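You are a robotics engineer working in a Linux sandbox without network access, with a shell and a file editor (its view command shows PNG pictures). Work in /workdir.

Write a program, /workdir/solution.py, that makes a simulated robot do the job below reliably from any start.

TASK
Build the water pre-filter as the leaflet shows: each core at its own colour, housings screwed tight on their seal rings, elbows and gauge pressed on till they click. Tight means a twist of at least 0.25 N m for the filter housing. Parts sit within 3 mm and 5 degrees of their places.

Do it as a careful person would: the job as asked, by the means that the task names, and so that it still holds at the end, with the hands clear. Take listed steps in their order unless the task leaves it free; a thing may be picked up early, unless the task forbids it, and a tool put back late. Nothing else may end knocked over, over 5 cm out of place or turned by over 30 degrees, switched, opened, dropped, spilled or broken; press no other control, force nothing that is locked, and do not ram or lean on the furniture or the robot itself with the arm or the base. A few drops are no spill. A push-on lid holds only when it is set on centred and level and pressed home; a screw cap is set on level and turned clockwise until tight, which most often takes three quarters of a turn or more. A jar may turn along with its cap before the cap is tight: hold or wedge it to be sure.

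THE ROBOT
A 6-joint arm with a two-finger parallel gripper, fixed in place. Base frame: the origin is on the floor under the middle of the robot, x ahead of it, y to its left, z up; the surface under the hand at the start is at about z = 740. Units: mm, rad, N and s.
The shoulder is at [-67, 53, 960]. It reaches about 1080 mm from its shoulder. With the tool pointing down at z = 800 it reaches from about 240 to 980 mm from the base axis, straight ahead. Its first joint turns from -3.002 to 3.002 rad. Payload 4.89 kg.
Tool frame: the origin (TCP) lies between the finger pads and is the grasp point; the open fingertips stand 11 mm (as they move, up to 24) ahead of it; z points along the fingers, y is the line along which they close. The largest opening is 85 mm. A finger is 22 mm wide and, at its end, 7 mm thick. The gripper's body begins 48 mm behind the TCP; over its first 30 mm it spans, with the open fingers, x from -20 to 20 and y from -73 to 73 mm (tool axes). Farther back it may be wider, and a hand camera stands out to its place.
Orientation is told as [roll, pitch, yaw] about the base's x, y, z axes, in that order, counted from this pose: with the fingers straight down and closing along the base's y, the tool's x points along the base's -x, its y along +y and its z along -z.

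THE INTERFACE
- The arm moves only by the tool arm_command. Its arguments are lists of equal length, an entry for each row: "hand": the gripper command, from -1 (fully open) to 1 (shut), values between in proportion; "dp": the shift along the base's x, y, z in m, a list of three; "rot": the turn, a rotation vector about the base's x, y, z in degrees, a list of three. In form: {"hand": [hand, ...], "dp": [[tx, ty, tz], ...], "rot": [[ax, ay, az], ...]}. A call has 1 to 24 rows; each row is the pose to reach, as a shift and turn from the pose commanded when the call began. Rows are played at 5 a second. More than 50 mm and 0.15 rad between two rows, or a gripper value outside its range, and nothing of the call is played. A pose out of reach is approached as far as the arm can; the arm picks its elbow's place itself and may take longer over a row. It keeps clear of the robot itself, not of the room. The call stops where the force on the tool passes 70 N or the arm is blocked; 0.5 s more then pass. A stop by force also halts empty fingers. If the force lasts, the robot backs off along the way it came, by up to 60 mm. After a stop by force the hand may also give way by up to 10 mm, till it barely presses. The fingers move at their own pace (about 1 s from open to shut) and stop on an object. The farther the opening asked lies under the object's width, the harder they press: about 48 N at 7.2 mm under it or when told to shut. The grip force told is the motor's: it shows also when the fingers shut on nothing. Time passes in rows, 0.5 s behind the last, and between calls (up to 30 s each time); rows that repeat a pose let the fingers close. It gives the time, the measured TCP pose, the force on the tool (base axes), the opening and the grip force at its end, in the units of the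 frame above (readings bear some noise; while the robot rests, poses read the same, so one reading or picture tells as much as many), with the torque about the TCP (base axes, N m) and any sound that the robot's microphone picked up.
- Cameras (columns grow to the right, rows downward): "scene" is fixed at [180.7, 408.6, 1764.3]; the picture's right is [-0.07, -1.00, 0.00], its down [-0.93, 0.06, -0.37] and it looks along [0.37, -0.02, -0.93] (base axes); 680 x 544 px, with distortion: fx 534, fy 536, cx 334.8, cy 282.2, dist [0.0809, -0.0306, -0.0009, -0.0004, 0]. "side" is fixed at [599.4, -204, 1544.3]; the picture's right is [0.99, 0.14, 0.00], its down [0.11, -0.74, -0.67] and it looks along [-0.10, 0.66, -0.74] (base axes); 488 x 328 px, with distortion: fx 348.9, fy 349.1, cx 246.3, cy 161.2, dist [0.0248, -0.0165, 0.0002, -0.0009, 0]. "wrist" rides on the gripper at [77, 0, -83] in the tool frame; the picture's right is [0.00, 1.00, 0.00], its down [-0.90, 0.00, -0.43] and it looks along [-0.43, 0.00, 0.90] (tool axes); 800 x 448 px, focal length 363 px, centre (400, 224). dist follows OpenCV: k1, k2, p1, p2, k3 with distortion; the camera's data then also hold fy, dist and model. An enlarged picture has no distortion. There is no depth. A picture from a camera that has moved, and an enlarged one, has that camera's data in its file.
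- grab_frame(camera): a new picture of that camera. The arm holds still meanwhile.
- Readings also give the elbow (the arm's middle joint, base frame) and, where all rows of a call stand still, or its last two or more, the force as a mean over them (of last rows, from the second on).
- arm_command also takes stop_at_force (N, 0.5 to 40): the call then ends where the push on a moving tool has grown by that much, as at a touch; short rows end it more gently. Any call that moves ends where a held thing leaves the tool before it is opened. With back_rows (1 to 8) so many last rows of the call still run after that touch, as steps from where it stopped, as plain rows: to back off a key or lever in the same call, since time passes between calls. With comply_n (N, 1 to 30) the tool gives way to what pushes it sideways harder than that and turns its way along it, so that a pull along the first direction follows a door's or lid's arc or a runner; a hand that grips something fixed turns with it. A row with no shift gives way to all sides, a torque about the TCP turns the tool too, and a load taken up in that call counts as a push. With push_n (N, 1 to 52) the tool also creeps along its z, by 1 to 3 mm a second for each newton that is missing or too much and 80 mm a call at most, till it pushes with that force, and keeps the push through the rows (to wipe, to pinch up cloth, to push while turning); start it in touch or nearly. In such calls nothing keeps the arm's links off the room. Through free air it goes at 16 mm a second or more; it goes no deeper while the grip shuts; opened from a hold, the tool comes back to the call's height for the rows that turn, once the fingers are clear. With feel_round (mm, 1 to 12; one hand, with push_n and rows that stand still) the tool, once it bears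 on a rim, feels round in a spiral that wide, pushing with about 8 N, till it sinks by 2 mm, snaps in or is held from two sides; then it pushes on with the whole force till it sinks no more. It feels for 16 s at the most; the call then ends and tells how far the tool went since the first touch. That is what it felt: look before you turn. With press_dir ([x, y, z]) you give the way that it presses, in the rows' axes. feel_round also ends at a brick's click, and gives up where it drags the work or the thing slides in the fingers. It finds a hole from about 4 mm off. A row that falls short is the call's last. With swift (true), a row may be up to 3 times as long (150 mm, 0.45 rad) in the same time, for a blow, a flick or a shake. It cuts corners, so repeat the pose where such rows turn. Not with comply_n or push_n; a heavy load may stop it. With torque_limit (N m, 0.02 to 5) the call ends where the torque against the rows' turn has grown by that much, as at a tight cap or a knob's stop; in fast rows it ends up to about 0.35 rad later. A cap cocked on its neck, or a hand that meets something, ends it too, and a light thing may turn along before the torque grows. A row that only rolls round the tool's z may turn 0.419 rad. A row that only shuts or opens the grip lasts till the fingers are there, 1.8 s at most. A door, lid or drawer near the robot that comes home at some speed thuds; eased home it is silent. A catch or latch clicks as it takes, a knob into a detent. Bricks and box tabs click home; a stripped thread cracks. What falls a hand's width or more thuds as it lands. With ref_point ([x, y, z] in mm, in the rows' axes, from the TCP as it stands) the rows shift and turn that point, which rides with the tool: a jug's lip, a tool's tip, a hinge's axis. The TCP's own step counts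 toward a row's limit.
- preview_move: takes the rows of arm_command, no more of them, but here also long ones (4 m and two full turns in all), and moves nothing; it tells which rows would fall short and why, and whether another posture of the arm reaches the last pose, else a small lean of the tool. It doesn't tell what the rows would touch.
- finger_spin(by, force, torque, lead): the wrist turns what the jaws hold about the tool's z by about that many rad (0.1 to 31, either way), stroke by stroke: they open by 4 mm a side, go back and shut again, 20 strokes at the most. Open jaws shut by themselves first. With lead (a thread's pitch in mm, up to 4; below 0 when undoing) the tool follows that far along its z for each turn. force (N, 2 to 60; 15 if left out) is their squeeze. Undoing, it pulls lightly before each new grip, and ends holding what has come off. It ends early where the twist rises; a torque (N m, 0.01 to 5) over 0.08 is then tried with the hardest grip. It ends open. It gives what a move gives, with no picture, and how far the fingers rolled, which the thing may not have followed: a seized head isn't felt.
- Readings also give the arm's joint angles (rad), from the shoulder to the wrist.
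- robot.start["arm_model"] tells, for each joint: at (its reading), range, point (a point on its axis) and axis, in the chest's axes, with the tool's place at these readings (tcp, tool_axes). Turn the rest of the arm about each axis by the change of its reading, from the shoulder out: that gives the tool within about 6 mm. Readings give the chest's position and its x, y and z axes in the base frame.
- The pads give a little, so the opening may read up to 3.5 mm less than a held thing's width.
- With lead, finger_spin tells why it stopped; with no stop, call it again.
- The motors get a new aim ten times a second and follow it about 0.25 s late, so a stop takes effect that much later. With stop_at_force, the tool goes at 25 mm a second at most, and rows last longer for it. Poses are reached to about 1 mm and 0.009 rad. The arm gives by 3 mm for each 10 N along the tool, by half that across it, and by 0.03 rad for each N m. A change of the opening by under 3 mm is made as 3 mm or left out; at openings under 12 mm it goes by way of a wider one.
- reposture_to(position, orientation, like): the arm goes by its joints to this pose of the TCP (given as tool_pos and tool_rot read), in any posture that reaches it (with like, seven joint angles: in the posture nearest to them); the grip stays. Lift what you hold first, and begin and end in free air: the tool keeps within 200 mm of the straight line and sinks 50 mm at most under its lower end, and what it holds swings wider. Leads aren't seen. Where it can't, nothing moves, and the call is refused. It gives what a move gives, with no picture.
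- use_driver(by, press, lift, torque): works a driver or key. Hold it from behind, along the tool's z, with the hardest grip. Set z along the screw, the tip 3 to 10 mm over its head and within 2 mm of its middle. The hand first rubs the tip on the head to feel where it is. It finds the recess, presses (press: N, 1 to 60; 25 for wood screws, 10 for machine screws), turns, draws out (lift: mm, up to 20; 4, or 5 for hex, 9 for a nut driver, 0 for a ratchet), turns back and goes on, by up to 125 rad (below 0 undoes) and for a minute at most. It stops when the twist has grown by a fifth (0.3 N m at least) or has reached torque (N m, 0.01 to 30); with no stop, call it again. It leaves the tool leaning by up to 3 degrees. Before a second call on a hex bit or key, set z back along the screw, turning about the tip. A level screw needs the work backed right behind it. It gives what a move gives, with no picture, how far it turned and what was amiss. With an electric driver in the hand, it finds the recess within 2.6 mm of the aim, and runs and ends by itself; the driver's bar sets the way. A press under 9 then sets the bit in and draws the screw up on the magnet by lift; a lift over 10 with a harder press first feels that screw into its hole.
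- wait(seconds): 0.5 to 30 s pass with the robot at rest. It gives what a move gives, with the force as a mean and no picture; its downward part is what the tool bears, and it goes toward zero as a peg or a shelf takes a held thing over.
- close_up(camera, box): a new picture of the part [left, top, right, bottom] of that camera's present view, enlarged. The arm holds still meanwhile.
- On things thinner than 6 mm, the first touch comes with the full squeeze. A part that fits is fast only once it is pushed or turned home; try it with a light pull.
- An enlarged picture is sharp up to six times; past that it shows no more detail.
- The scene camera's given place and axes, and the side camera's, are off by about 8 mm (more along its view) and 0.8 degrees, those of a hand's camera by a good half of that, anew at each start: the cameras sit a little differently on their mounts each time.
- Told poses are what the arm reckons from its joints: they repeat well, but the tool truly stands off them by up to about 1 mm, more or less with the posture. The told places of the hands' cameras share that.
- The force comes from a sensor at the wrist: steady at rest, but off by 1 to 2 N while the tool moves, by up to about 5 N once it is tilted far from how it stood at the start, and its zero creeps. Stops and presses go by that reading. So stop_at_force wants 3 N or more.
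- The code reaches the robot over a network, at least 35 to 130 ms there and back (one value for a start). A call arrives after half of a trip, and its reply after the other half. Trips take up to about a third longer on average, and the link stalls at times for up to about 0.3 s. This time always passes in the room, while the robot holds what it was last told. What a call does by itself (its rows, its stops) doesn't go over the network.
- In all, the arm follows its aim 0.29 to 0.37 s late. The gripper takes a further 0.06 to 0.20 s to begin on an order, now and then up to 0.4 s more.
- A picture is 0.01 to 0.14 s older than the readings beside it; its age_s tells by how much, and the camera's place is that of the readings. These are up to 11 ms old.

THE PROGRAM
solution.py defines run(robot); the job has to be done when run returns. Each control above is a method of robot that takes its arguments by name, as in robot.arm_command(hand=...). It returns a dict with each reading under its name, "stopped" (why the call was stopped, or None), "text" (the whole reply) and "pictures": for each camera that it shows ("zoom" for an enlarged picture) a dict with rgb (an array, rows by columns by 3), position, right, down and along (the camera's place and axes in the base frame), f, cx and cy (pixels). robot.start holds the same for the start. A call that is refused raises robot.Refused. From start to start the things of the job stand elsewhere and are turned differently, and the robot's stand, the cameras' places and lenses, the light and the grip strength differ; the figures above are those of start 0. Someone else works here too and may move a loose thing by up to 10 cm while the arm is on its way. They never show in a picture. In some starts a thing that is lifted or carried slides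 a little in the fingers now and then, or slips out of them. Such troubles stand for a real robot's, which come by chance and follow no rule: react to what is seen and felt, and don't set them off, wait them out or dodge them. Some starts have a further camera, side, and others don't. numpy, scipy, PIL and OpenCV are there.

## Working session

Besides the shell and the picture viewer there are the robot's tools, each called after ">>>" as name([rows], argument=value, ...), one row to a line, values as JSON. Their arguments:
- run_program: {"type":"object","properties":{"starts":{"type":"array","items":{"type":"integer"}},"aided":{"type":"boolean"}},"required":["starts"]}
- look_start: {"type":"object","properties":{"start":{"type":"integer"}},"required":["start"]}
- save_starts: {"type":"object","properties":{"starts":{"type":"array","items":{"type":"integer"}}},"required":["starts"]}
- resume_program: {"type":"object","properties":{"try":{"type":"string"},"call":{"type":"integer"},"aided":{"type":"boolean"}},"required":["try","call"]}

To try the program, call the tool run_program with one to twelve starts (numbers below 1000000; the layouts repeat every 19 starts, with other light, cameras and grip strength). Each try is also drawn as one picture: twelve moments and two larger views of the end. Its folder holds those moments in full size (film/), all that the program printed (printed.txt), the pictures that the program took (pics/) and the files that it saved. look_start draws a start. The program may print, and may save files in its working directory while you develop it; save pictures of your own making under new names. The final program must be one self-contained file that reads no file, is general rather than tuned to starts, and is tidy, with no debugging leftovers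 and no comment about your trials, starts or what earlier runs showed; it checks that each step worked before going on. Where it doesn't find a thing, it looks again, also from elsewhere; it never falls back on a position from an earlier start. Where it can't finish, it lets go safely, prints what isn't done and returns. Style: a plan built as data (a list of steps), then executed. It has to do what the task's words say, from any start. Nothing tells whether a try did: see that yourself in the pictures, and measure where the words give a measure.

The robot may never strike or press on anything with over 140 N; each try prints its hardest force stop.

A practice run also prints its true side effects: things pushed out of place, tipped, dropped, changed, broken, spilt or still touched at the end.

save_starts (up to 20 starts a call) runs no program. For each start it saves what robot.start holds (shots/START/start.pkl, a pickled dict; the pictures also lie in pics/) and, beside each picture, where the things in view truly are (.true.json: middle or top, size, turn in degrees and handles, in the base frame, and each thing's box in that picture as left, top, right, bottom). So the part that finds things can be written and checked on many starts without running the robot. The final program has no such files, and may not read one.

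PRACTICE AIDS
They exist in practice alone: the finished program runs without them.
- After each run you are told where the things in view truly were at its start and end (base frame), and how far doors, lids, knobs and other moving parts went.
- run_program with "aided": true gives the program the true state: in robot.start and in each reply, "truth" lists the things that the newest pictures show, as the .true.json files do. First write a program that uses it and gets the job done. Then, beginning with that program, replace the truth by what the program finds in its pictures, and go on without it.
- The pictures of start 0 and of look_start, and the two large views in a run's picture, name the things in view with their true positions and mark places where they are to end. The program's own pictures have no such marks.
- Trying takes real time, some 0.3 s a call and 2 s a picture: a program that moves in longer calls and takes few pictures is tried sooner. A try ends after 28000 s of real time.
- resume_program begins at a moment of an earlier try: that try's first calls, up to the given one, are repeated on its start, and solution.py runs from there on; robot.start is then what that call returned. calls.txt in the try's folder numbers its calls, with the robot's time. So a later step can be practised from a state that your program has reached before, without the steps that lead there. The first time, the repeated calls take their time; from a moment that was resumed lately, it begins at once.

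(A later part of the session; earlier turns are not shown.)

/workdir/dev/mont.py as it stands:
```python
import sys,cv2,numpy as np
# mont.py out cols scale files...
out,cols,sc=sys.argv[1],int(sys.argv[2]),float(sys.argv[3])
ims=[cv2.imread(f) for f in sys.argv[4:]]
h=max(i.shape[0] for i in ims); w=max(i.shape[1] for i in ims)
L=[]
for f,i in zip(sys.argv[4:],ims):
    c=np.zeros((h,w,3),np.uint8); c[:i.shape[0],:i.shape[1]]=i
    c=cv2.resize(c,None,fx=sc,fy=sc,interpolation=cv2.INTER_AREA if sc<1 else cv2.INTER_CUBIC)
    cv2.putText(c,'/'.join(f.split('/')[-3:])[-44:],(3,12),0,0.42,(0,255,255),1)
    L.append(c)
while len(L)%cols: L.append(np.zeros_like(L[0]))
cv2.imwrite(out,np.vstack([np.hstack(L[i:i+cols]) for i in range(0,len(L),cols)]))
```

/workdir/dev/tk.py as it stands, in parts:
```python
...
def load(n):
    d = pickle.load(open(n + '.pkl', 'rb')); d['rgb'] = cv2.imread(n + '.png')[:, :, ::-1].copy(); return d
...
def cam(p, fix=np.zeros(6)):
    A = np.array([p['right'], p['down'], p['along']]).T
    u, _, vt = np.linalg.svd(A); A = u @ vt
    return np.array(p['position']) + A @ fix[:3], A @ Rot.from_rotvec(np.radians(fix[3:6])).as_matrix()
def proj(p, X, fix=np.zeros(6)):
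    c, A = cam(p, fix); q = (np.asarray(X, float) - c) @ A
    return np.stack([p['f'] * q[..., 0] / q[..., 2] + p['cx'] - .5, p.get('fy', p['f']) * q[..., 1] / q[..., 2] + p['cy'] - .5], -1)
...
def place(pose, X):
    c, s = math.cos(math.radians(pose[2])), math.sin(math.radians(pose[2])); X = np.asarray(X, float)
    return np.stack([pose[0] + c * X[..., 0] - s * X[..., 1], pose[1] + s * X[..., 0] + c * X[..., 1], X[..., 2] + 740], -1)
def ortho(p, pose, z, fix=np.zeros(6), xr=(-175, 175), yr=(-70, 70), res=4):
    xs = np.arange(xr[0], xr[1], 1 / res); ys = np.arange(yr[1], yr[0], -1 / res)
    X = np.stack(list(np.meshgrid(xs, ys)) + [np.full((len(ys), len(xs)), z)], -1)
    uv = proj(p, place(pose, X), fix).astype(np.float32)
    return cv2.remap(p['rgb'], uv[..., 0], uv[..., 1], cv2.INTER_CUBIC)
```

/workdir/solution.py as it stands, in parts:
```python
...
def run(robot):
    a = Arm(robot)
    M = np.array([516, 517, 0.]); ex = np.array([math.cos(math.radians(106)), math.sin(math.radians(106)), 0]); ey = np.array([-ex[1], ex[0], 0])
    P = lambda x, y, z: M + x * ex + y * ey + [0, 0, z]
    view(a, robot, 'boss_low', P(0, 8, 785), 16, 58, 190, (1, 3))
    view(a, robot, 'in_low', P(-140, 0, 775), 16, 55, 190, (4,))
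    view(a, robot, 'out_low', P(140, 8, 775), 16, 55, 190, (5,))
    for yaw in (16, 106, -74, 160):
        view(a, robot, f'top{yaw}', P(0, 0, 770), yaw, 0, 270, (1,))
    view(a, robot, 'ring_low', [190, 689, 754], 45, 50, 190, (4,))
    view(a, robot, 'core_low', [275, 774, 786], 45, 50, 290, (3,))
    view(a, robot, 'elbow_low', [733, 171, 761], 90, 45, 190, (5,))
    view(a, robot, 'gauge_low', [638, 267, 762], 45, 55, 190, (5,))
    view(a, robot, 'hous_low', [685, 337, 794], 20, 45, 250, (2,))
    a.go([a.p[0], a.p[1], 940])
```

View /workdir/v/a.png

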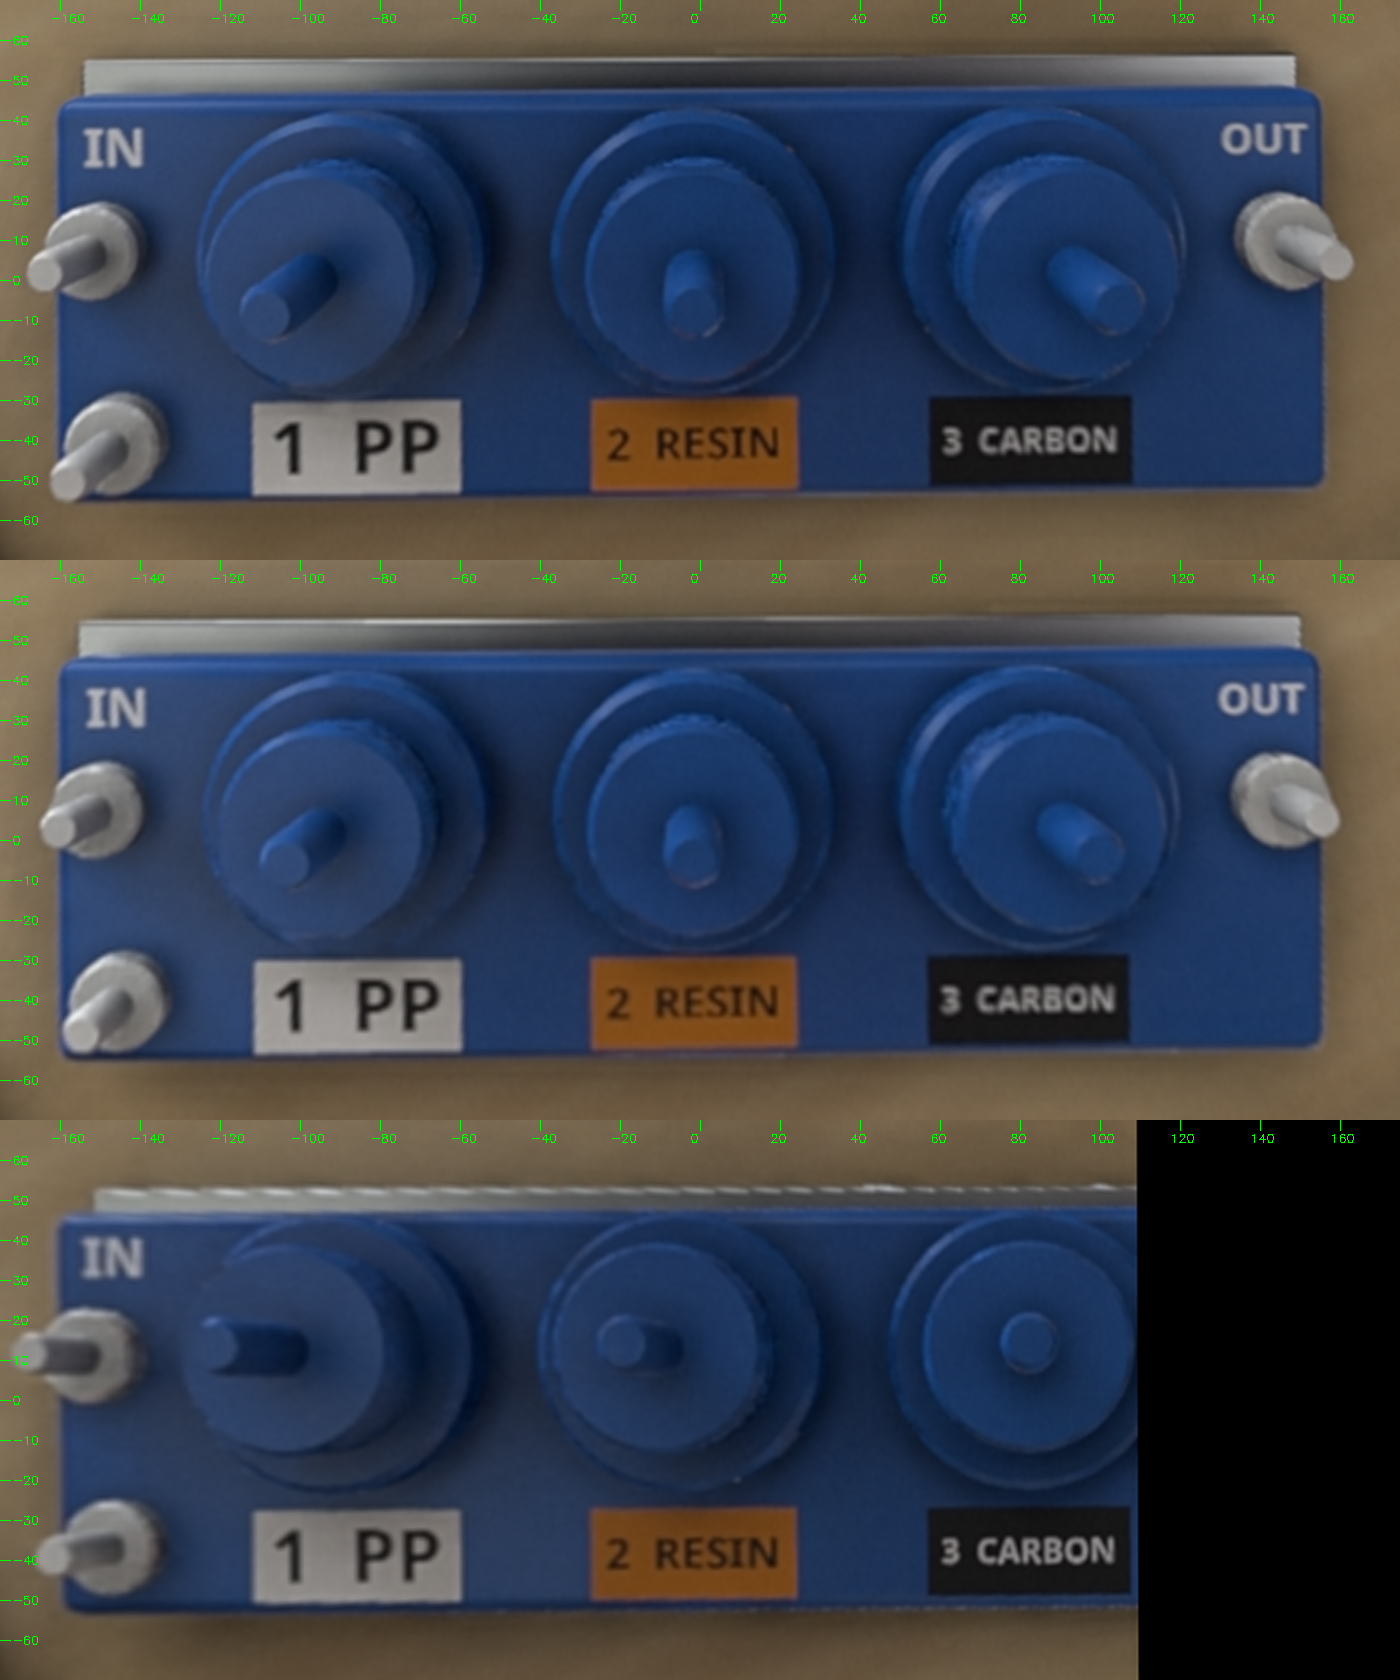

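```bash
cd /workdir && cat > dev/base.py <<'EOF'
import math
import numpy as np
import cv2
from scipy.spatial.transform import Rotation as Rot
np.set_printoptions(precision=2, suppress=True, linewidth=160)

def save(name, pic):
    import pickle
    cv2.imwrite(name + '.png', pic['rgb'][:, :, ::-1])
    pickle.dump({k: v for k, v in pic.items() if k != 'rgb'}, open(name + '.pkl', 'wb'))

def RR(yaw, pitch=0.):
    return Rot.from_euler('z', yaw, degrees=True) * Rot.from_euler('y', -pitch, degrees=True)

class Arm:
    def __init__(s, robot, hand=-1.0):
        s.r = robot
        s.hand = hand
        s.note(robot.start)
    def note(s, o):
        s.last = o
        s.p = np.array(o['tool_pos'], float)
        s.R = Rot.from_euler('xyz', o['tool_rot'])
        j = o['joint angles']
        y = math.degrees(o['tool_rot'][2]); y0 = math.degrees(j[0] - j[6])
        s.yaw = y + 360 * round((y0 - y) / 360)
        s.pitch = -math.degrees(o['tool_rot'][1])
        return o
    def show(s, tag=''):
        o = s.last
        print(f"{tag:14s} t={o['clock']:.1f} p={o['tool_pos']} r={np.degrees(o['tool_rot'])} F={o['ft_force']} T={o['ft_torque']} op={o['opening']} g={o['grasp_force']}", {k: v for k, v in o.items() if k not in ('text','clock','tool_pos','tool_rot','ft_force','ft_torque','opening','grasp_force','joint angles','elbow','chest position','chest axes','truth','pictures',"joints allow a turn about the tool's z of") and v is not None})
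    def cmd(s, d, rv=(0, 0, 0), n=1, hold=0, **kw):
        d = np.array(d, float); rv = np.array(rv, float)
        fr = [(i + 1) / n for i in range(n)] + [1] * hold
        return s.note(s.r.arm_command(hand=[s.hand] * len(fr), dp=[list(d * f / 1000) for f in fr], rot=[list(rv * f) for f in fr], **kw))
    def grip(s, width, rows=1):
        s.hand = float(np.clip(1 - 2 * width / 85., -1, 1))
        return s.cmd((0, 0, 0), n=rows)
    def go(s, p=None, yaw=None, pitch=0., step=45., fine=0, **kw):
        p = s.p if p is None else np.array(p, float)
        yaw = s.yaw if yaw is None else yaw
        p0, y0, q0, R0 = s.p, s.yaw, s.pitch, s.R
        n = max(1, int(math.ceil(max(np.linalg.norm(p - p0) / step, (abs(yaw - y0) + abs(pitch - q0)) / 8))))
        k = 0
        while k < n:
            m = min(20, n - k)
            fr = [(k + i + 1) / n for i in range(m)]
            o = s.r.arm_command(hand=[s.hand] * m, dp=[list((p0 + (p - p0) * f - s.p) / 1000) for f in fr],
                                rot=[list((RR(y0 + (yaw - y0) * f, q0 + (pitch - q0) * f) * s.R.inv()).as_rotvec(degrees=True)) for f in fr], **kw)
            s.note(o); k += m
            if o['stopped']:
                print('STOP', o['stopped']); return o
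        if np.linalg.norm(s.p - p) > 4 or abs(s.yaw - yaw) > 2:
            print('SHORT', p, yaw, o['text'])
        for _ in range(fine):
            if np.linalg.norm(s.p - p) < 0.2 and (RR(yaw, pitch) * s.R.inv()).magnitude() < 0.003: break
            o = s.cmd(p - s.p, (RR(yaw, pitch) * s.R.inv()).as_rotvec(degrees=True), hold=1)
        return o

CAM = np.array([-77., 0, 83])
def snap(a, name, z=1, c=None):
    robot = a.r
    if z == 1:
        o = robot.grab_frame(camera='wrist'); save(f'{name}', o['pictures']['wrist'])
    else:
        w, h = 400 / z, 224 / z
        c = c or (400, 224 - 363 * math.tan(math.radians(8)))
        cx = min(max(c[0], w), 800 - w); cy = min(max(c[1], h), 448 - h)
        o = robot.close_up(camera='wrist', box=[int(cx - w), int(cy - h), int(cx + w), int(cy + h)])
        save(f'{name}', o['pictures']['zoom'])

def view(a, name, target, yaw, pitch, dist, zooms=(3,)):
    R = RR(yaw, pitch)
    ang = math.radians(25.6 - 8)
    ray = R.apply([math.sin(ang), 0, -math.cos(ang)])
    tcp = np.array(target) - ray * dist - R.apply(CAM)
    a.go([a.p[0], a.p[1], max(a.p[2], 920)], pitch=a.pitch)
    a.go([tcp[0], tcp[1], max(tcp[2], 920)], yaw, pitch)
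    a.go(tcp, yaw, pitch)
    a.r.wait(seconds=0.5)
    for z in zooms: snap(a, f'{name}_{z}', z)

def things(o, name):
    return [t for t in o['truth'] if t['name'] == name]
def frame(t):
    M = np.array([t['centre'][0], t['centre'][1], 740.]); y = math.radians(t['yaw'])
    ex = np.array([math.cos(y), math.sin(y), 0]); ey = np.array([-ex[1], ex[0], 0])
    return lambda x, y, z: M + x * ex + y * ey + [0, 0, z]
EOF
cat dev/base.py > solution.py; cat >> solution.py <<'EOF'

def run(robot):
    a = Arm(robot)
    S = robot.start
    m = things(S, 'filter manifold')[0]; P = frame(m)
    a.go([a.p[0], a.p[1], 950])
    a.go(P(0, 0, 200), 45); a.show('go')
    for i in range(3):
        a.note(robot.wait(seconds=0.5)); a.show('wait')
    for d in [(0.3,0,0),(0.3,0,0),(0.3,0,0),(-0.3,0,0),(-0.3,0,0),(0,0.5,0),(0,-0.5,0),(0,0,-20),(0,0,20),(0,0,0)]:
        a.cmd(d); a.show(str(d))
    for yaw in (-100, -20, 60, 140, 195):
        view(a, f'top{yaw}', P(0, -10, 25), yaw, 0, 270, (1,))
    for k, (x, yaw) in enumerate([(-110, 150), (-110, 60), (-110, -30), (0, -60), (110, -30), (110, 60), (110, 150)]):
        view(a, f'near{k}', P(x, -10, 30), yaw, 0, 200, (2,))
    for k, x in enumerate((-120, 0, 120)):
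        view(a, f'low{k}', P(x, 0, 40), 45, 50, 220, (2,))
    c = things(S, 'orange filter core')[0]; C = frame(c)
    r = sorted(things(S, 'seal ring'), key=lambda t: np.linalg.norm(np.subtract(t['centre'], c['centre'])))[0]
    view(a, 'ring_low', r['centre'], 50, 50, 190, (4,))
    view(a, 'ring_top', r['centre'], 50, 0, 200, (4,))
    view(a, 'core_low', c['centre'], 50, 45, 270, (3,))
    view(a, 'core_top', C(0, 0, 89), 50, 0, 170, (4,))
    e = things(S, 'elbow fitting')[0]
    view(a, 'elbow_low', e['centre'], 10, 45, 190, (5,))
    view(a, 'elbow_top', e['centre'], -45, 0, 210, (5,))
    view(a, 'elbow_top2', e['centre'], 135, 0, 210, (5,))
    g = things(S, 'pressure gauge')[0]
    view(a, 'gauge_top', g['centre'], 45, 0, 210, (5,))
    for w in (70, 56, 40, 20, 0):
        a.grip(w); a.show(f'grip {w}'); snap(a, f'fing{w}')
    a.go([a.p[0], a.p[1], 940])
EOF
```

```text
(no output)
```

>>> run_program(starts=[16,3], aided=true)

```text
start 16: the program ran to its end; ended at 166 s after 142 calls; force stops 0; side effects: none; picture: runs/004_start16/film.png
truly, at the start (base frame, mm): filter manifold middle [516.0, 517.0, 774.0], turned 106.0 degrees; seal ring middle [137.0, 742.0, 754.0], turned -45.0 degrees; white filter core middle [222.0, 827.0, 786.0], turned -45.0 degrees; seal ring middle [190.0, 689.0, 754.0], turned -45.0 degrees; orange filter core middle [275.0, 774.0, 786.0], turned -45.0 degrees; seal ring middle [243.0, 636.0, 754.0], turned -45.0 degrees; black filter core middle [328.0, 721.0, 786.0], turned -45.0 degrees; filter housing middle [685.0, 337.0, 794.0], turned -44.0 degrees; filter housing middle [791.0, 338.0, 794.0], turned -44.0 degrees; filter housing middle [792.0, 232.0, 794.0], turned -44.0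 degrees; elbow fitting middle [690.0, 213.0, 761.0], turned -44.0 degrees; elbow fitting middle [733.0, 171.0, 761.0], turned -44.0 degrees; pressure gauge middle [638.0, 267.0, 762.0], turned -44.0 degrees; filter housing tray middle [756.0, 302.0, 748.0], turned -44.0 degrees
truly, at the end (base frame, mm): filter manifold middle [516.0, 517.0, 774.0], turned 106.0 degrees; seal ring middle [137.0, 742.0, 754.0], turned -45.0 degrees; white filter core middle [222.0, 827.0, 786.0], turned -45.0 degrees; seal ring middle [190.0, 689.0, 754.0], turned -45.0 degrees; orange filter core middle [275.0, 774.0, 786.0], turned -45.0 degrees; seal ring middle [243.0, 636.0, 754.0], turned -45.0 degrees; black filter core middle [328.0, 721.0, 786.0], turned -45.0 degrees; filter housing middle [685.0, 337.0, 794.0], turned -44.0 degrees; filter housing middle [791.0, 338.0, 794.0], turned -44.0 degrees; filter housing middle [792.0, 232.0, 794.0], turned -44.0 degrees; elbow fitting middle [690.0, 213.0, 761.0], turned -44.0 degrees; elbow fitting middle [733.0, 171.0, 761.0], turned -44.0 degrees; pressure gauge middle [638.0, 267.0, 762.0], turned -44.0 degrees; filter housing tray middle [756.0, 302.0, 748.0], turned -44.0 degrees
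 0.06 -0.11 44.69] F=[0.3, -0.7, 0.1] T=[0.11, 0.05, 0.01] op=85.3 g=0.1 {'mean force': [0.4, -0.77, 0.11]}
wait           t=6.8 p=[515.9, 517.9, 940.1] r=[ 0.06 -0.11 44.69] F=[0.3, -0.8, 0.1] T=[0.12, 0.05, 0.0] op=85.3 g=0.1 {'mean force': [0.38, -0.74, 0.13]}
wait           t=7.9 p=[515.9, 517.9, 940.1] r=[ 0.06 -0.11 44.69] F=[0.4, -0.8, 0.2] T=[0.11, 0.06, 0.0] op=85.3 g=0.0 {'mean force': [0.42, -0.75, 0.14]}
(0.3, 0, 0)    t=8.8 p=[515.9, 518.0, 940.1] r=[ 0.06 -0.11 44.69] F=[0.6, -0.6, 0.1] T=[0.09, 0.1, 0.0] op=85.3 g=0.1 {}
(0.3, 0, 0)    t=9.8 p=[517.2, 517.6, 940.4] r=[ 0.17 -0.11 44.69] F=[0.7, -0.7, 0.0] T=[0.09, 0.11, -0.01] op=85.3 g=0.0 {}
(0.3, 0, 0)    t=10.7 p=[517.1, 517.7, 940.5] r=[ 0.06 -0.11 44.69] F=[0.7, -0.7, 0.0] T=[0.09, 0.11, -0.01] op=85.3 g=0.0 {}
(-0.3, 0, 0)   t=11.6 p=[517.1, 517.7, 940.5] r=[ 0.06 -0.11 44.69] F=[0.7, -0.6, 0.0] T=[0.08, 0.11, -0.02] op=85.3 g=0.1 {}
(-0.3, 0, 0)   t=12.6 p=[517.1, 517.7, 940.5] r=[ 0.06 -0.11 44.69] F=[0.5, -0.5, 0.0] T=[0.06, 0.08, -0.01] op=85.3 g=0.0 {}
(0, 0.5, 0)    t=13.5 p=[516.5, 518.4, 940.2] r=[ 0.06 -0.11 44.69] F=[0.5, -0.8, -0.1] T=[0.11, 0.08, -0.01] op=85.3 g=0.0 {}
(0, -0.5, 0)   t=14.4 p=[517.0, 517.5, 940.2] r=[ 0.17 -0.11 44.69] F=[0.3, -0.2, -0.1] T=[0.03, 0.06, 0.0] op=85.3 g=0.0 {}
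(0, 0, -20)    t=15.4 p=[516.5, 517.1, 920.3] r=[ 0.06 -0.11 44.69] F=[0.5, -0.2, 0.3] T=[0.04, 0.07, 0.02] op=85.3 g=0.0 {}
(0, 0, 20)     t=16.3 p=[516.4, 516.8, 939.8] r=[ 0.06 -0.11 44.69] F=[0.3, 0.3, -0.5] T=[-0.04, 0.05, 0.0] op=85.3 g=0.0 {}
(0, 0, 0)      t=17.2 p=[516.5, 516.9, 939.6] r=[ 0.06 -0.11 44.69] F=[0.3, 0.3, -0.3] T=[-0.03, 0.05, 0.0] op=85.3 g=0.0 {'mean force': [0.31, 0.25, -0.43]}
grip 70        t=159.6 p=[647.5, 276.6, 879.5] r=[ 0.23 -0.4  45.32] F=[0.7, 0.0, -0.1] T=[-0.02, 0.12, 0.03] op=70.6 g=0.0 {'mean force': [0.6, -0.03, 0.01]}
grip 56        t=160.8 p=[647.5, 276.6, 879.5] r=[ 0.23 -0.4  45.32] F=[0.6, -0.2, 0.0] T=[0.01, 0.11, 0.03] op=56.5 g=0.2 {'mean force': [0.6, -0.04, 0.0]}
grip 40        t=162.3 p=[647.5, 276.6, 879.5] r=[ 0.23 -0.4  45.32] F=[0.5, -0.1, -0.1] T=[-0.01, 0.09, 0.03] op=40.3 g=0.1 {'mean force': [0.57, -0.03, 0.04]}
grip 20        t=163.7 p=[647.5, 276.6, 879.5] r=[ 0.23 -0.4  45.32] F=[0.6, 0.0, 0.1] T=[-0.01, 0.11, 0.03] op=20.5 g=0.0 {'mean force': [0.59, -0.03, 0.01]}
grip 0         t=165.2 p=[647.5, 276.6, 879.5] r=[ 0.23 -0.4  45.32] F=[0.5, -0.1, 0.0] T=[0.0, 0.09, 0.03] op=0.0 g=35.4 {'mean force': [0.59, -0.02, -0.03]}

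start 3: the program ran to its end; ended at 163 s after 142 calls; force stops 0; side effects: none; picture: runs/004_start3/film.png
truly, at the start (base frame, mm): filter manifold middle [396.0, 450.0, 774.0], turned -113.0 degrees; seal ring middle [77.0, 765.0, 754.0], turned -53.0 degrees; white filter core middle [173.0, 837.0, 786.0], turned -53.0 degrees; seal ring middle [122.0, 705.0, 754.0], turned -53.0 degrees; orange filter core middle [218.0, 776.0, 786.0], turned -53.0 degrees; seal ring middle [166.0, 645.0, 754.0], turned -53.0 degrees; black filter core middle [263.0, 716.0, 786.0], turned -53.0 degrees; filter housing middle [573.0, 382.0, 794.0], turned -45.0 degrees; filter housing middle [679.0, 382.0, 794.0], turned -45.0 degrees; filter housing middle [679.0, 276.0, 794.0], turned -45.0 degrees; elbow fitting middle [576.0, 258.0, 761.0], turned -45.0 degrees; elbow fitting middle [618.0, 215.0, 761.0], turned -45.0 degrees; pressure gauge middle [525.0, 313.0, 762.0], turned -45.0 degrees
truly, at the end (base frame, mm): filter manifold middle [396.0, 450.0, 774.0], turned -113.0 degrees; seal ring middle [77.0, 765.0, 754.0], turned -53.0 degrees; white filter core middle [173.0, 837.0, 786.0], turned -53.0 degrees; seal ring middle [122.0, 705.0, 754.0], turned -53.0 degrees; orange filter core middle [218.0, 776.0, 786.0], turned -53.0 degrees; seal ring middle [166.0, 645.0, 754.0], turned -53.0 degrees; black filter core middle [263.0, 716.0, 786.0], turned -53.0 degrees; filter housing middle [573.0, 382.0, 794.0], turned -45.0 degrees; filter housing middle [679.0, 382.0, 794.0], turned -45.0 degrees; filter housing middle [679.0, 276.0, 794.0], turned -45.0 degrees; elbow fitting middle [576.0, 258.0, 761.0], turned -45.0 degrees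; elbow fitting middle [618.0, 215.0, 761.0], turned -45.0 degrees; pressure gauge middle [525.0, 313.0, 762.0], turned -45.0 degrees; filter housing tray middle [643.0, 346.0, 748.0], turned -45.0 degrees
.5, 0)   t=13.2 p=[396.3, 449.7, 941.0] r=[ 0.    0.23 44.92] F=[0.0, 0.0, 1.1] T=[0.01, -0.01, -0.01] op=85.2 g=0.0 {}
(0, 0, -20)    t=14.1 p=[396.6, 450.0, 920.4] r=[ 0.    0.23 44.92] F=[-0.1, -0.1, 1.9] T=[0.01, 0.01, -0.01] op=85.2 g=0.1 {}
(0, 0, 20)     t=15.1 p=[396.1, 449.5, 940.4] r=[ 0.    0.23 44.92] F=[-0.2, 0.0, 0.3] T=[0.0, -0.04, -0.02] op=85.2 g=0.1 {}
(0, 0, 0)      t=16.0 p=[396.1, 449.5, 940.7] r=[ 0.    0.23 44.92] F=[0.0, -0.2, 0.3] T=[0.03, 0.0, -0.02] op=85.2 g=0.1 {'mean force': [-0.07, -0.25, 0.48]}
SHORT [285.24 275.67 920.  ] 45 clock: 100.6
tool_pos: [314.8, 346.0, 919.9]
tool_rot: [-0.004, -0.867, 0.789]
ft_force: [0.8, 0.7, 4.9]
ft_torque: [-0.45, 0.43, -0.01]
opening: 85.2
grasp_force: 0.1
joint angles: [0.482, 0.115, 0.0, 2.782, 3.742, 1.342, -0.202]
elbow: [100.1, 29.1, 1382.1]
out of reach, approached as far as the arm can: row 2 (row 2: the arm would meet the robot's body; short by 36.0 mm and 0.0 rad)
joints allow a turn about the tool's z of: [3.142, -2.793]
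chest position: [0.1, -0.0, 959.9]
chest axes: [[1.0, 0.0, 0.0], [0.0, 1.0, 0.0], [0.0, 0.0, 1.0]]
SHORT [285.24 275.67 869.47] 45 clock: 101.5
tool_pos: [314.9, 346.1, 920.0]
tool_rot: [-0.004, -0.867, 0.789]
ft_force: [0.8, 0.5, 5.1]
ft_torque: [-0.45, 0.45, 0.0]
opening: 85.2
grasp_force: 0.1
joint angles: [0.482, 0.115, 0.0, 2.782, 3.74, 1.342, -0.202]
elbow: [100.1, 29.1, 1382.1]
out of reach, approached as far as the arm can: row 1 (row 1: the arm would meet the robot's body; short by 30.0 mm and 0.0 rad)
joints allow a turn about the tool's z of: [3.142, -2.793]
chest position: [0.1, -0.0, 959.9]
chest axes: [[1.0, 0.0, 0.0], [0.0, 1.0, 0.0], [0.0, 0.0, 1.0]]
grip 70        t=156.1 p=[534.6, 322.2, 878.9] r=[ 0.4  -0.11 45.21] F=[-0.4, -0.6, 0.7] T=[0.08, -0.06, -0.01] op=70.5 g=0.1 {'mean force': [-0.34, -0.2, 0.79]}
grip 56        t=157.5 p=[534.6, 322.2, 878.9] r=[ 0.4  -0.11 45.21] F=[-0.3, -0.2, 0.5] T=[0.02, -0.04, -0.01] op=56.4 g=0.0 {'mean force': [-0.39, -0.17, 0.81]}
grip 40        t=159.0 p=[534.6, 322.2, 878.9] r=[ 0.4  -0.11 45.21] F=[-0.3, -0.2, 0.8] T=[0.02, -0.04, -0.01] op=40.4 g=0.1 {'mean force': [-0.38, -0.19, 0.79]}
grip 20        t=160.4 p=[534.6, 322.2, 878.9] r=[ 0.4  -0.11 45.21] F=[-0.4, -0.2, 0.7] T=[0.02, -0.05, -0.01] op=20.4 g=0.1 {'mean force': [-0.37, -0.16, 0.82]}
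grip 0         t=161.8 p=[534.6, 322.2, 878.9] r=[ 0.4  -0.11 45.21] F=[-0.3, -0.1, 0.9] T=[0.0, -0.03, -0.01] op=0.0 g=39.3 {'mean force': [-0.35, -0.21, 0.83]}
```

```bash
cd /workdir && cd runs/004_start16 && python3 ../../dev/mont.py ../../v/b.png 2 1 ring_low_4.png ring_top_4.png core_low_3.png core_top_4.png elbow_low_5.png elbow_top_5.png elbow_top2_5.png gauge_top_5.png; python3 ../../dev/mont.py ../../v/a.png 3 0.75 near*.png low*.png fing56.png fing0.png
```

```text
(no output)
```

View /workdir/v/b.png

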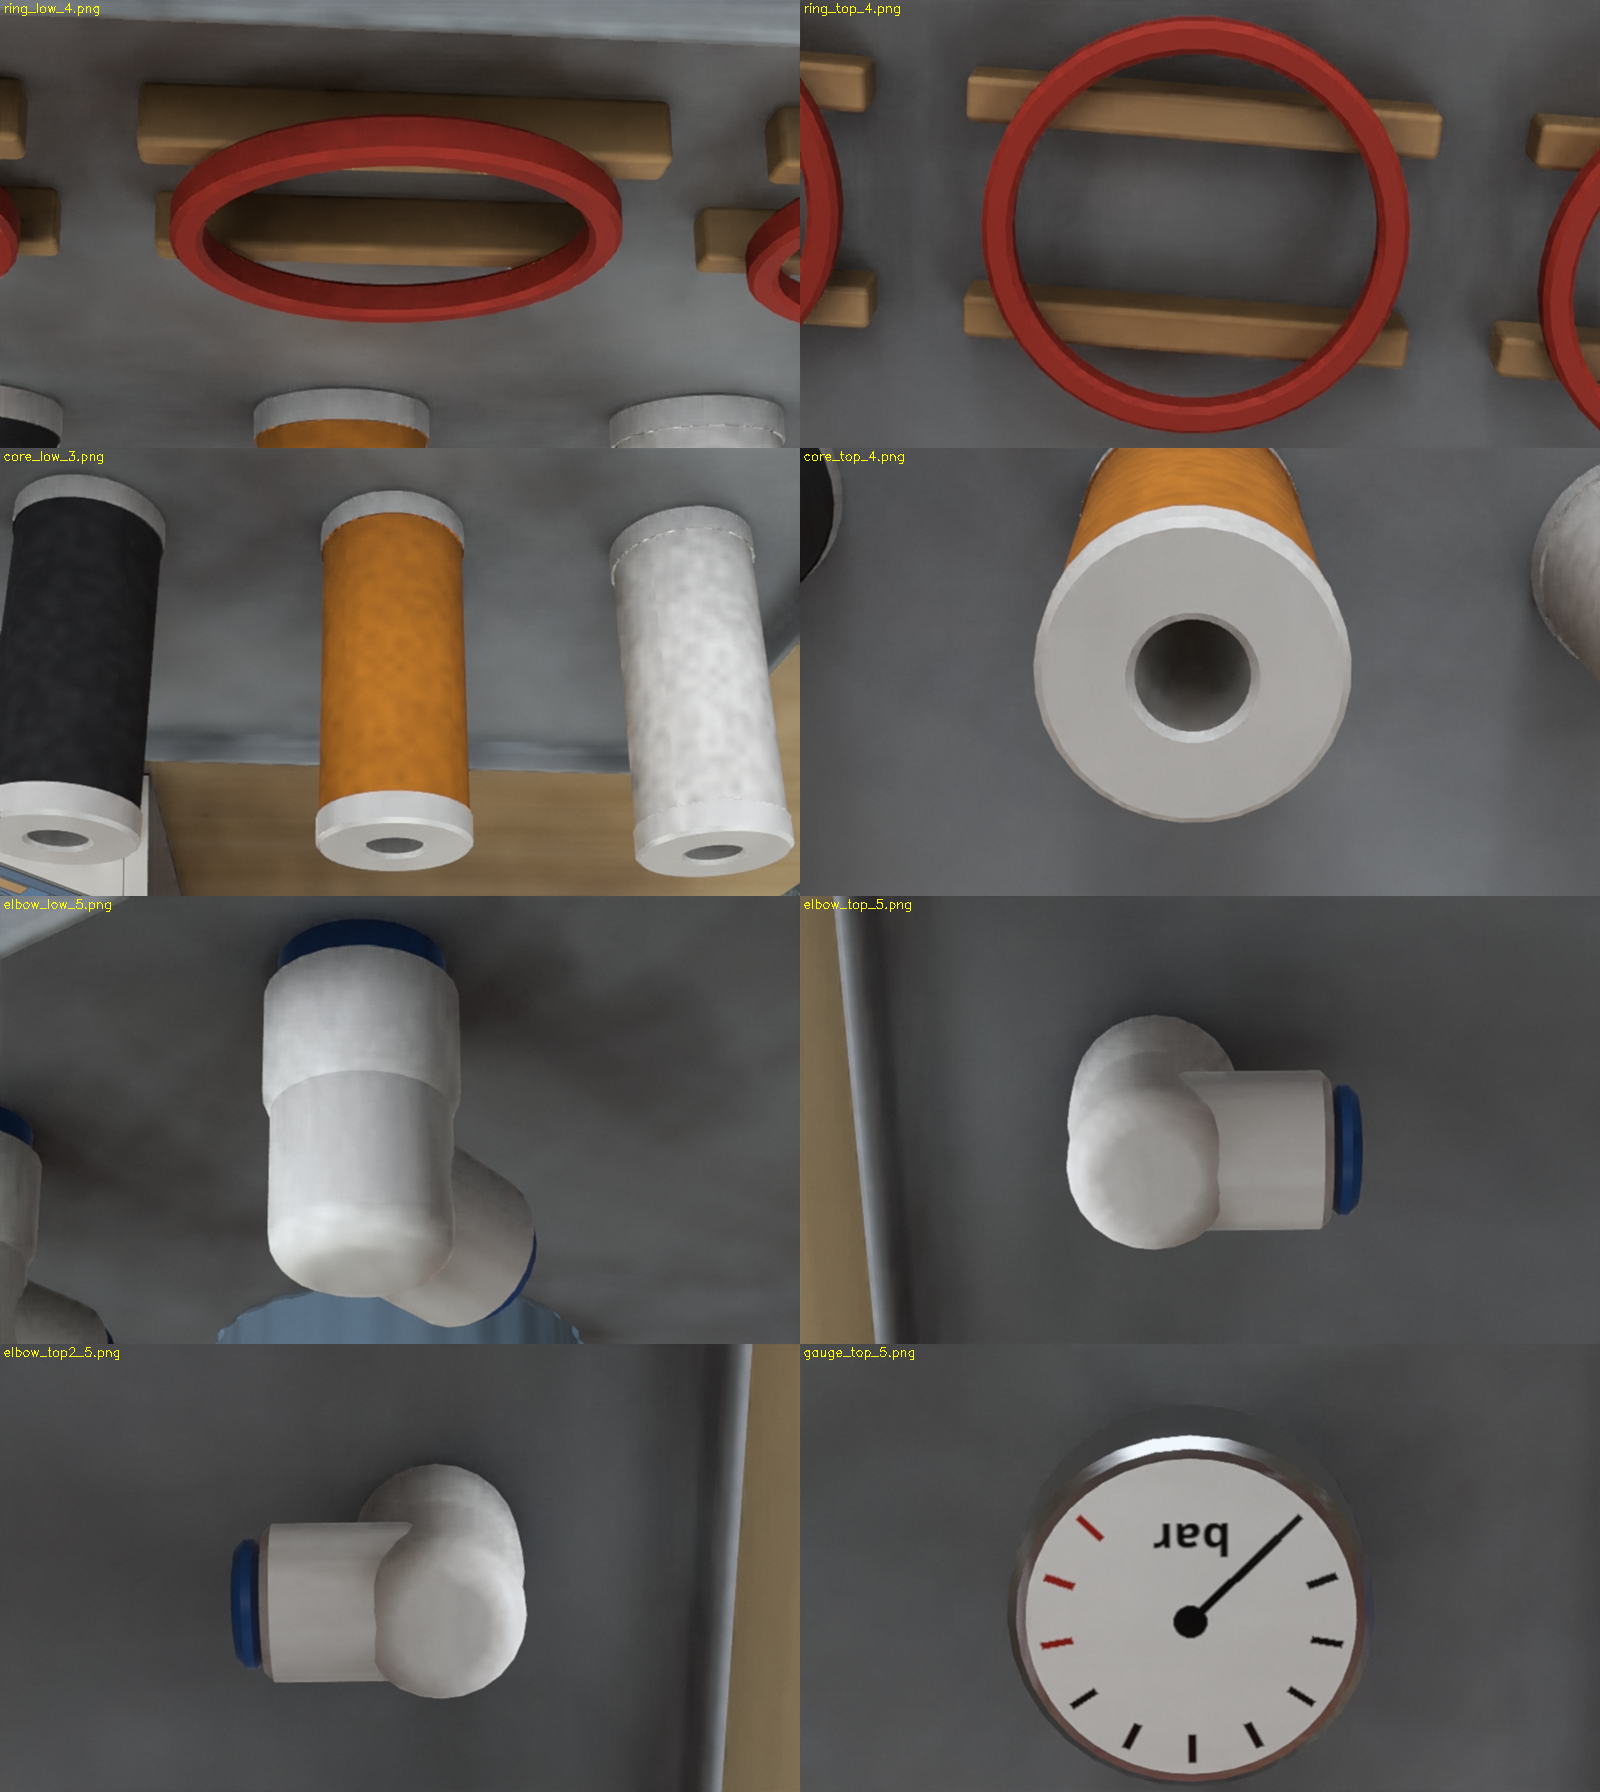

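View /workdir/v/a.png

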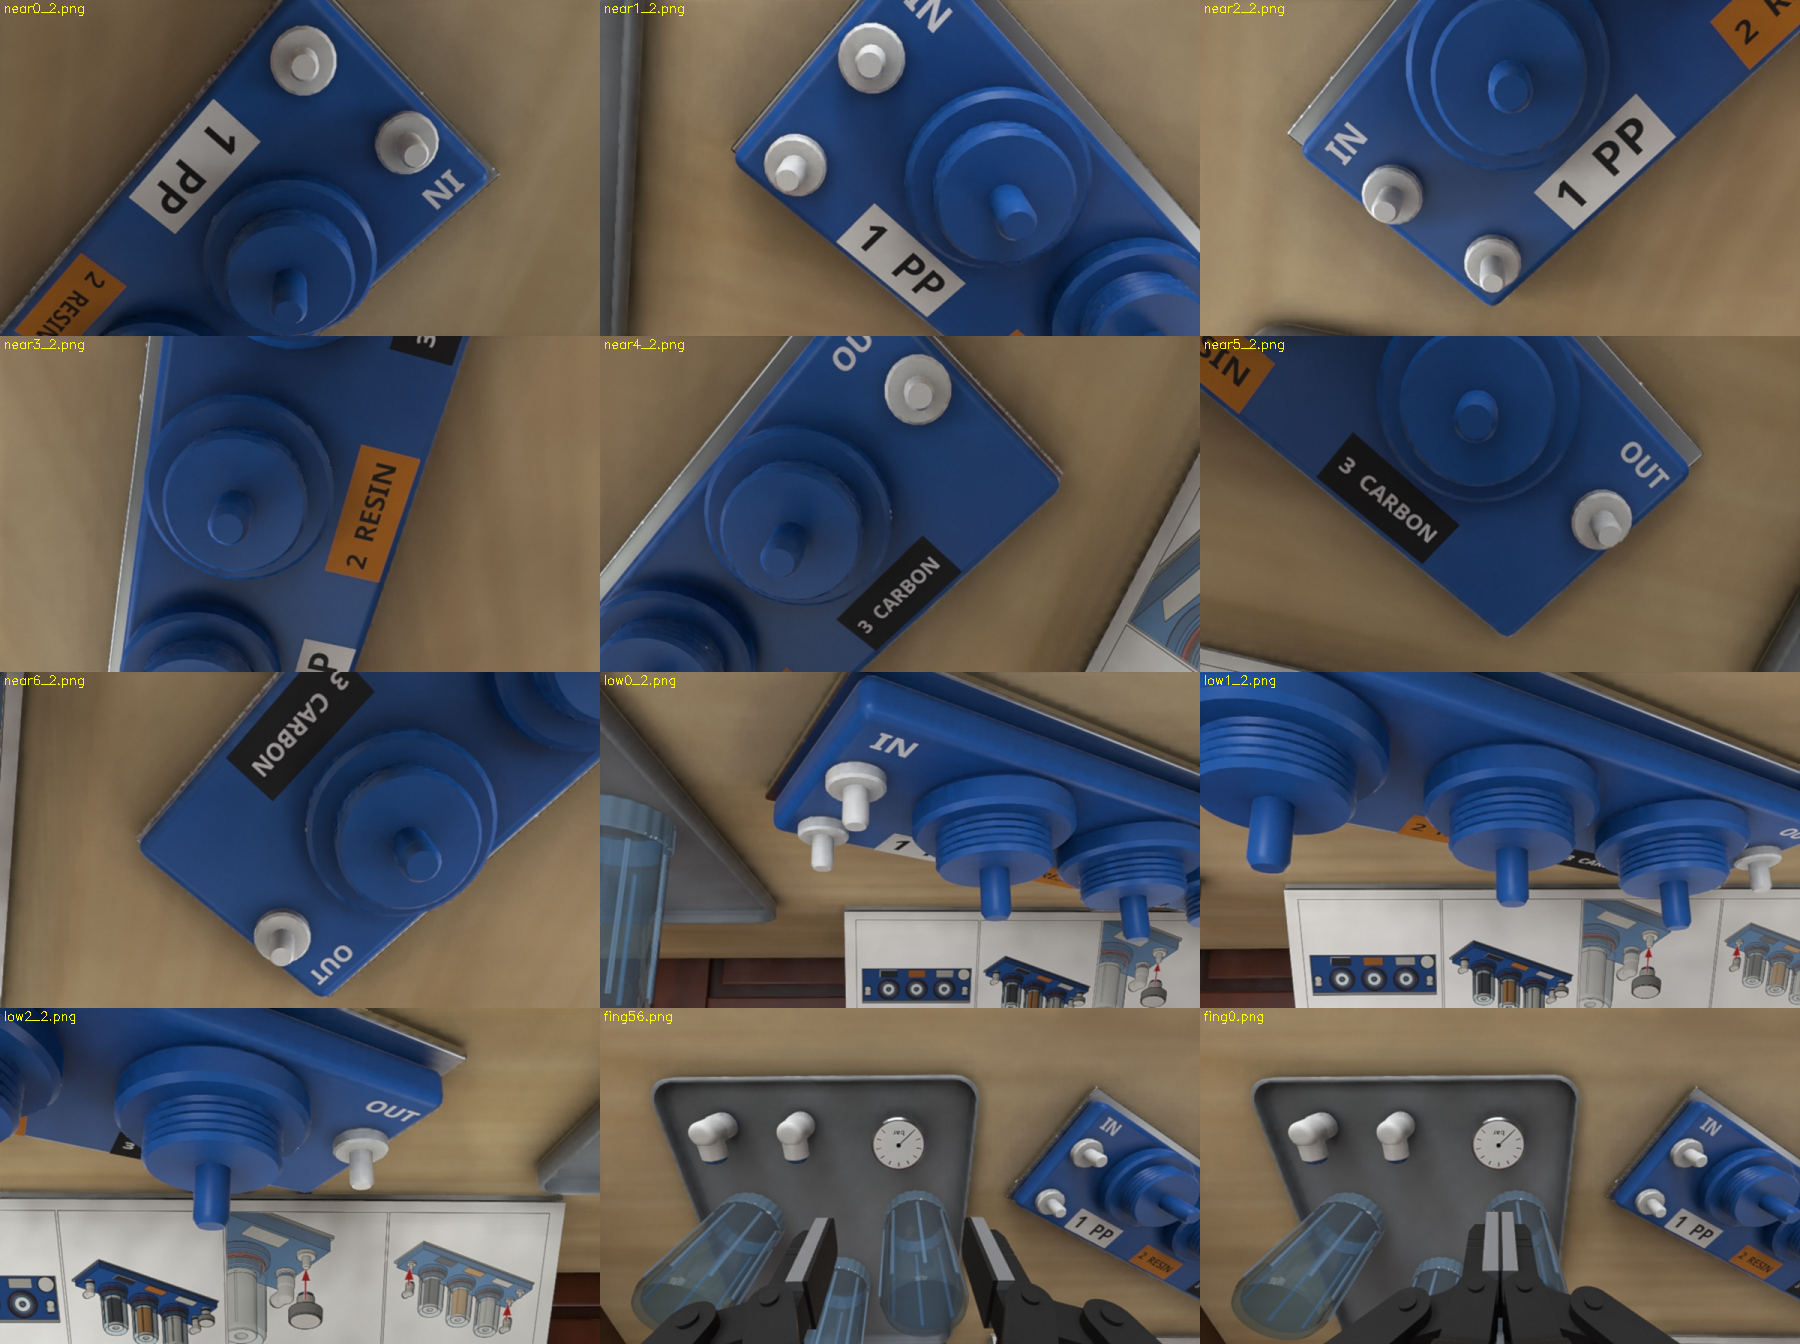

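```bash
cd /workdir && cat >> dev/tk.py <<'EOF'

def find_edges(p, chan, X, Xn, fix, reach, min_step=8):
    """X points, Xn points shifted outward; edge = strongest rise of chan outward"""
    uv = proj(p, X, fix); n = proj(p, Xn, fix) - uv; n /= np.linalg.norm(n, axis=1, keepdims=True) + 1e-9
    t = np.arange(-reach - 1, reach + 1.01, 0.5)
    S = uv[:, None] + n[:, None] * t[None, :, None]
    h, w = chan.shape
    ok = (S[..., 0].min(1) > 0) & (S[..., 0].max(1) < w - 1) & (S[..., 1].min(1) > 0) & (S[..., 1].max(1) < h - 1)
    v = map_coordinates(chan, [S[..., 1], S[..., 0]], order=1, mode='nearest')
    g = v[:, 4:] - v[:, :-4]; tt = t[2:-2]
    k = np.clip(g.argmax(1), 1, g.shape[1] - 2); i = np.arange(len(k))
    a, b, c = g[i, k - 1], g[i, k], g[i, k + 1]
    off = np.clip(0.5 * (a - c) / np.minimum(a - 2 * b + c, -1e-6), -1, 1)
    ok &= (b > min_step) & (b >= a) & (b >= c)
    return uv + n * (tt[k] + off * .5)[:, None], n, ok
def rect(cx, cy, w, h, z, n=8):
    P, N = [], []
    for s in np.linspace(-.42, .42, n * 2):
        P += [(cx + s * w, cy + h / 2, z), (cx + s * w, cy - h / 2, z)]; N += [(0, 1, 0), (0, -1, 0)]
    for s in np.linspace(-.38, .38, n):
        P += [(cx + w / 2, cy + s * h, z), (cx - w / 2, cy + s * h, z)]; N += [(1, 0, 0), (-1, 0, 0)]
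    return np.array(P), np.array(N, float)
def circ(cx, cy, r, z, n=48):
    a = np.arange(n) * 2 * np.pi / n; N = np.stack([np.cos(a), np.sin(a), 0 * a], 1)
    return np.array([cx, cy, z]) + r * N, N
EOF
cat > dev/m2.py <<'EOF'
from tk import *
import glob
sets={16:([f[:-4] for f in sorted(glob.glob('runs/004_start16/top*.pkl')+glob.glob('runs/004_start16/near*.pkl')+glob.glob('runs/003_start16/top*.pkl'))],(516,517,106)),
      3:([f[:-4] for f in sorted(glob.glob('runs/004_start3/top*.pkl')+glob.glob('runs/004_start3/near*.pkl'))],(396,450,-113))}
V=[]
for k,(s,(fs,pose)) in enumerate(sets.items()):
    for f in fs:
        p=load(f); im=cv2.GaussianBlur(p['rgb'].astype(np.float32),(0,0),.7); V.append((k,f,p,im[...,2]-im[...,0]))
def model(g):
    sp,w,h,z=g
    L=[rect(i*sp,-40,w,h,z) for i in (-1,0,1)]
    return np.vstack([l[0] for l in L]),np.vstack([l[1] for l in L])
x=np.r_[85,52,23,22, 516,517,106,np.zeros(6), 396,450,-113,np.zeros(6)].astype(float)
for it,reach in enumerate([14,10,6,4,3,3]):
    P,N=model(x[:4]); O=[]
    for k,f,p,ch in V:
        q=x[4+9*k:13+9*k]
        O.append(find_edges(p,ch,place(q[:3],P),place(q[:3],P+N*.2),q[3:],reach*(p['f']/363 if it<3 else 1),15))
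    def res(x,split=False):
        P,N=model(x[:4]); R=[]
        for (k,f,p,ch),(uv,n,ok) in zip(V,O):
            q=x[4+9*k:13+9*k]
            R.append(((proj(p,place(q[:3],P),q[3:])-uv)*n).sum(1)[ok]*363/p['f'])
        return R if split else np.r_[np.concatenate(R),(x[3]-22)*.3]
    x=least_squares(res,x,loss='cauchy',f_scale=max(.3,reach/8)).x
    print(x[:4],x[4:13],x[13:])
for v,r in zip(V,res(x,True)): print(v[1],len(r),np.median(abs(r)).round(2))
np.save('v/ba.npy',x)
EOF
python3 dev/m2.py
```

```text
[82.02 50.13 21.93 24.22] [514.79 515.84 106.18  -0.42  -0.33   3.99   0.14   0.26   0.4 ] [ 397.63  449.07 -113.52    4.13   -3.64   -5.72   -0.63   -0.11    0.26]
[82.01 50.1  21.97 22.68] [514.79 515.87 106.18   0.07  -0.39   5.18   0.27   0.17   0.3 ] [ 397.6   449.12 -113.41    4.12   -2.99   -5.17   -0.34   -0.05   -0.03]
[82.01 50.11 21.97 22.61] [514.79 515.88 106.17   0.11  -0.45   5.27   0.26   0.16   0.3 ] [ 397.59  449.12 -113.41    4.1    -3.13   -5.18   -0.36   -0.04   -0.03]
[82.02 50.12 21.99 22.25] [514.79 515.89 106.17   0.16  -0.63   5.62   0.26   0.15   0.29] [ 397.58  449.12 -113.42    4.13   -3.3    -4.86   -0.36   -0.05   -0.03]
[82.06 50.13 21.99 22.08] [514.78 515.89 106.16   0.12  -0.81   5.9    0.24   0.16   0.29] [ 397.58  449.11 -113.42    4.18   -3.43   -4.69   -0.37   -0.06   -0.04]
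[82.06 50.12 21.99 22.06] [514.77 515.9  106.16   0.13  -0.82   5.93   0.24   0.16   0.28] [ 397.58  449.11 -113.42    4.19   -3.44   -4.68   -0.37   -0.06   -0.04]
runs/003_start16/top-74_1 136 0.23
runs/003_start16/top106_1 141 0.43
runs/003_start16/top160_1 144 0.38
runs/003_start16/top16_1 128 0.27
runs/004_start16/near0_2 82 0.26
runs/004_start16/near1_2 49 0.16
runs/004_start16/near2_2 64 0.24
runs/004_start16/near3_2 74 0.18
runs/004_start16/near4_2 47 0.32
runs/004_start16/near5_2 63 0.25
runs/004_start16/near6_2 39 0.5
runs/004_start16/top-100_1 137 0.33
runs/004_start16/top-20_1 128 0.34
runs/004_start16/top140_1 142 0.38
runs/004_start16/top195_1 144 0.35
runs/004_start16/top60_1 144 0.29
runs/004_start3/near0_2 79 0.14
runs/004_start3/near1_2 48 0.15
runs/004_start3/near2_2 69 0.22
runs/004_start3/near3_2 108 0.1
runs/004_start3/near4_2 73 0.44
runs/004_start3/near5_2 48 0.26
runs/004_start3/near6_2 83 0.13
runs/004_start3/top-100_1 140 0.32
runs/004_start3/top-20_1 144 0.35
runs/004_start3/top140_1 144 0.22
runs/004_start3/top195_1 144 0.23
runs/004_start3/top60_1 144 0.3
```

```bash
cd /workdir && cat > dev/m3.py <<'EOF'
from tk import *
x=np.load('v/ba.npy'); pose=x[4:7].copy(); fix=x[7:13]
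def section(p,c,zr,w,fix,res=12):
    """rectify on the vertical plane through the axis c, facing the camera"""
    cp,_=cam(p,fix); d=np.r_[c[:2]-cp[:2],0]; d/=np.linalg.norm(d); e=np.array([d[1],-d[0],0])
    xs=np.arange(-w,w,1/res); zs=np.arange(zr[1],zr[0],-1/res)
    X=np.r_[c[:2],740]+xs[None,:,None]*e+zs[:,None,None]*np.array([0,0,1.])
    uv=proj(p,X,fix).astype(np.float32)
    im=cv2.remap(p['rgb'],uv[...,0],uv[...,1],cv2.INTER_CUBIC)[:,:,::-1].copy()
    im=(255*(im/255.)**.7).astype(np.uint8)
    for z in range(int(zr[0]),int(zr[1])):
        y=int((zr[1]-z)*res)
        if z%2==0:
            for xx in range(0,im.shape[1],5*res): cv2.line(im,(xx-2,y),(xx+2,y),(0,255,0) if z%10 else (0,0,255),1)
        if z%4==0: cv2.putText(im,str(z),(0,y+4),0,.4,(0,255,255))
    for xx in range(-w,w,5): cv2.putText(im,str(xx),(int((xx+w)*res)-8,12),0,.4,(0,255,255))
    return im
if __name__=='__main__':
    A=section(load('runs/003_start16/boss_low_3'),place(pose,[0,10,0]),(14,74),40,fix)
    B=section(load('runs/003_start16/out_low_5'),place(pose,[143,10,0]),(14,50),20,fix,20)
    cv2.imwrite('v/a.png',np.hstack([A,B]))
    L=[]
    for n in ['near0_2','near4_2','near3_2']:
        p=load('runs/004_start16/'+n)
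        L.append(ortho(p,pose,48,fix,res=4)[:,:,::-1])
    cv2.imwrite('v/b.png',np.vstack(L))
EOF
python3 dev/m3.py
```

```text
(no output)
```

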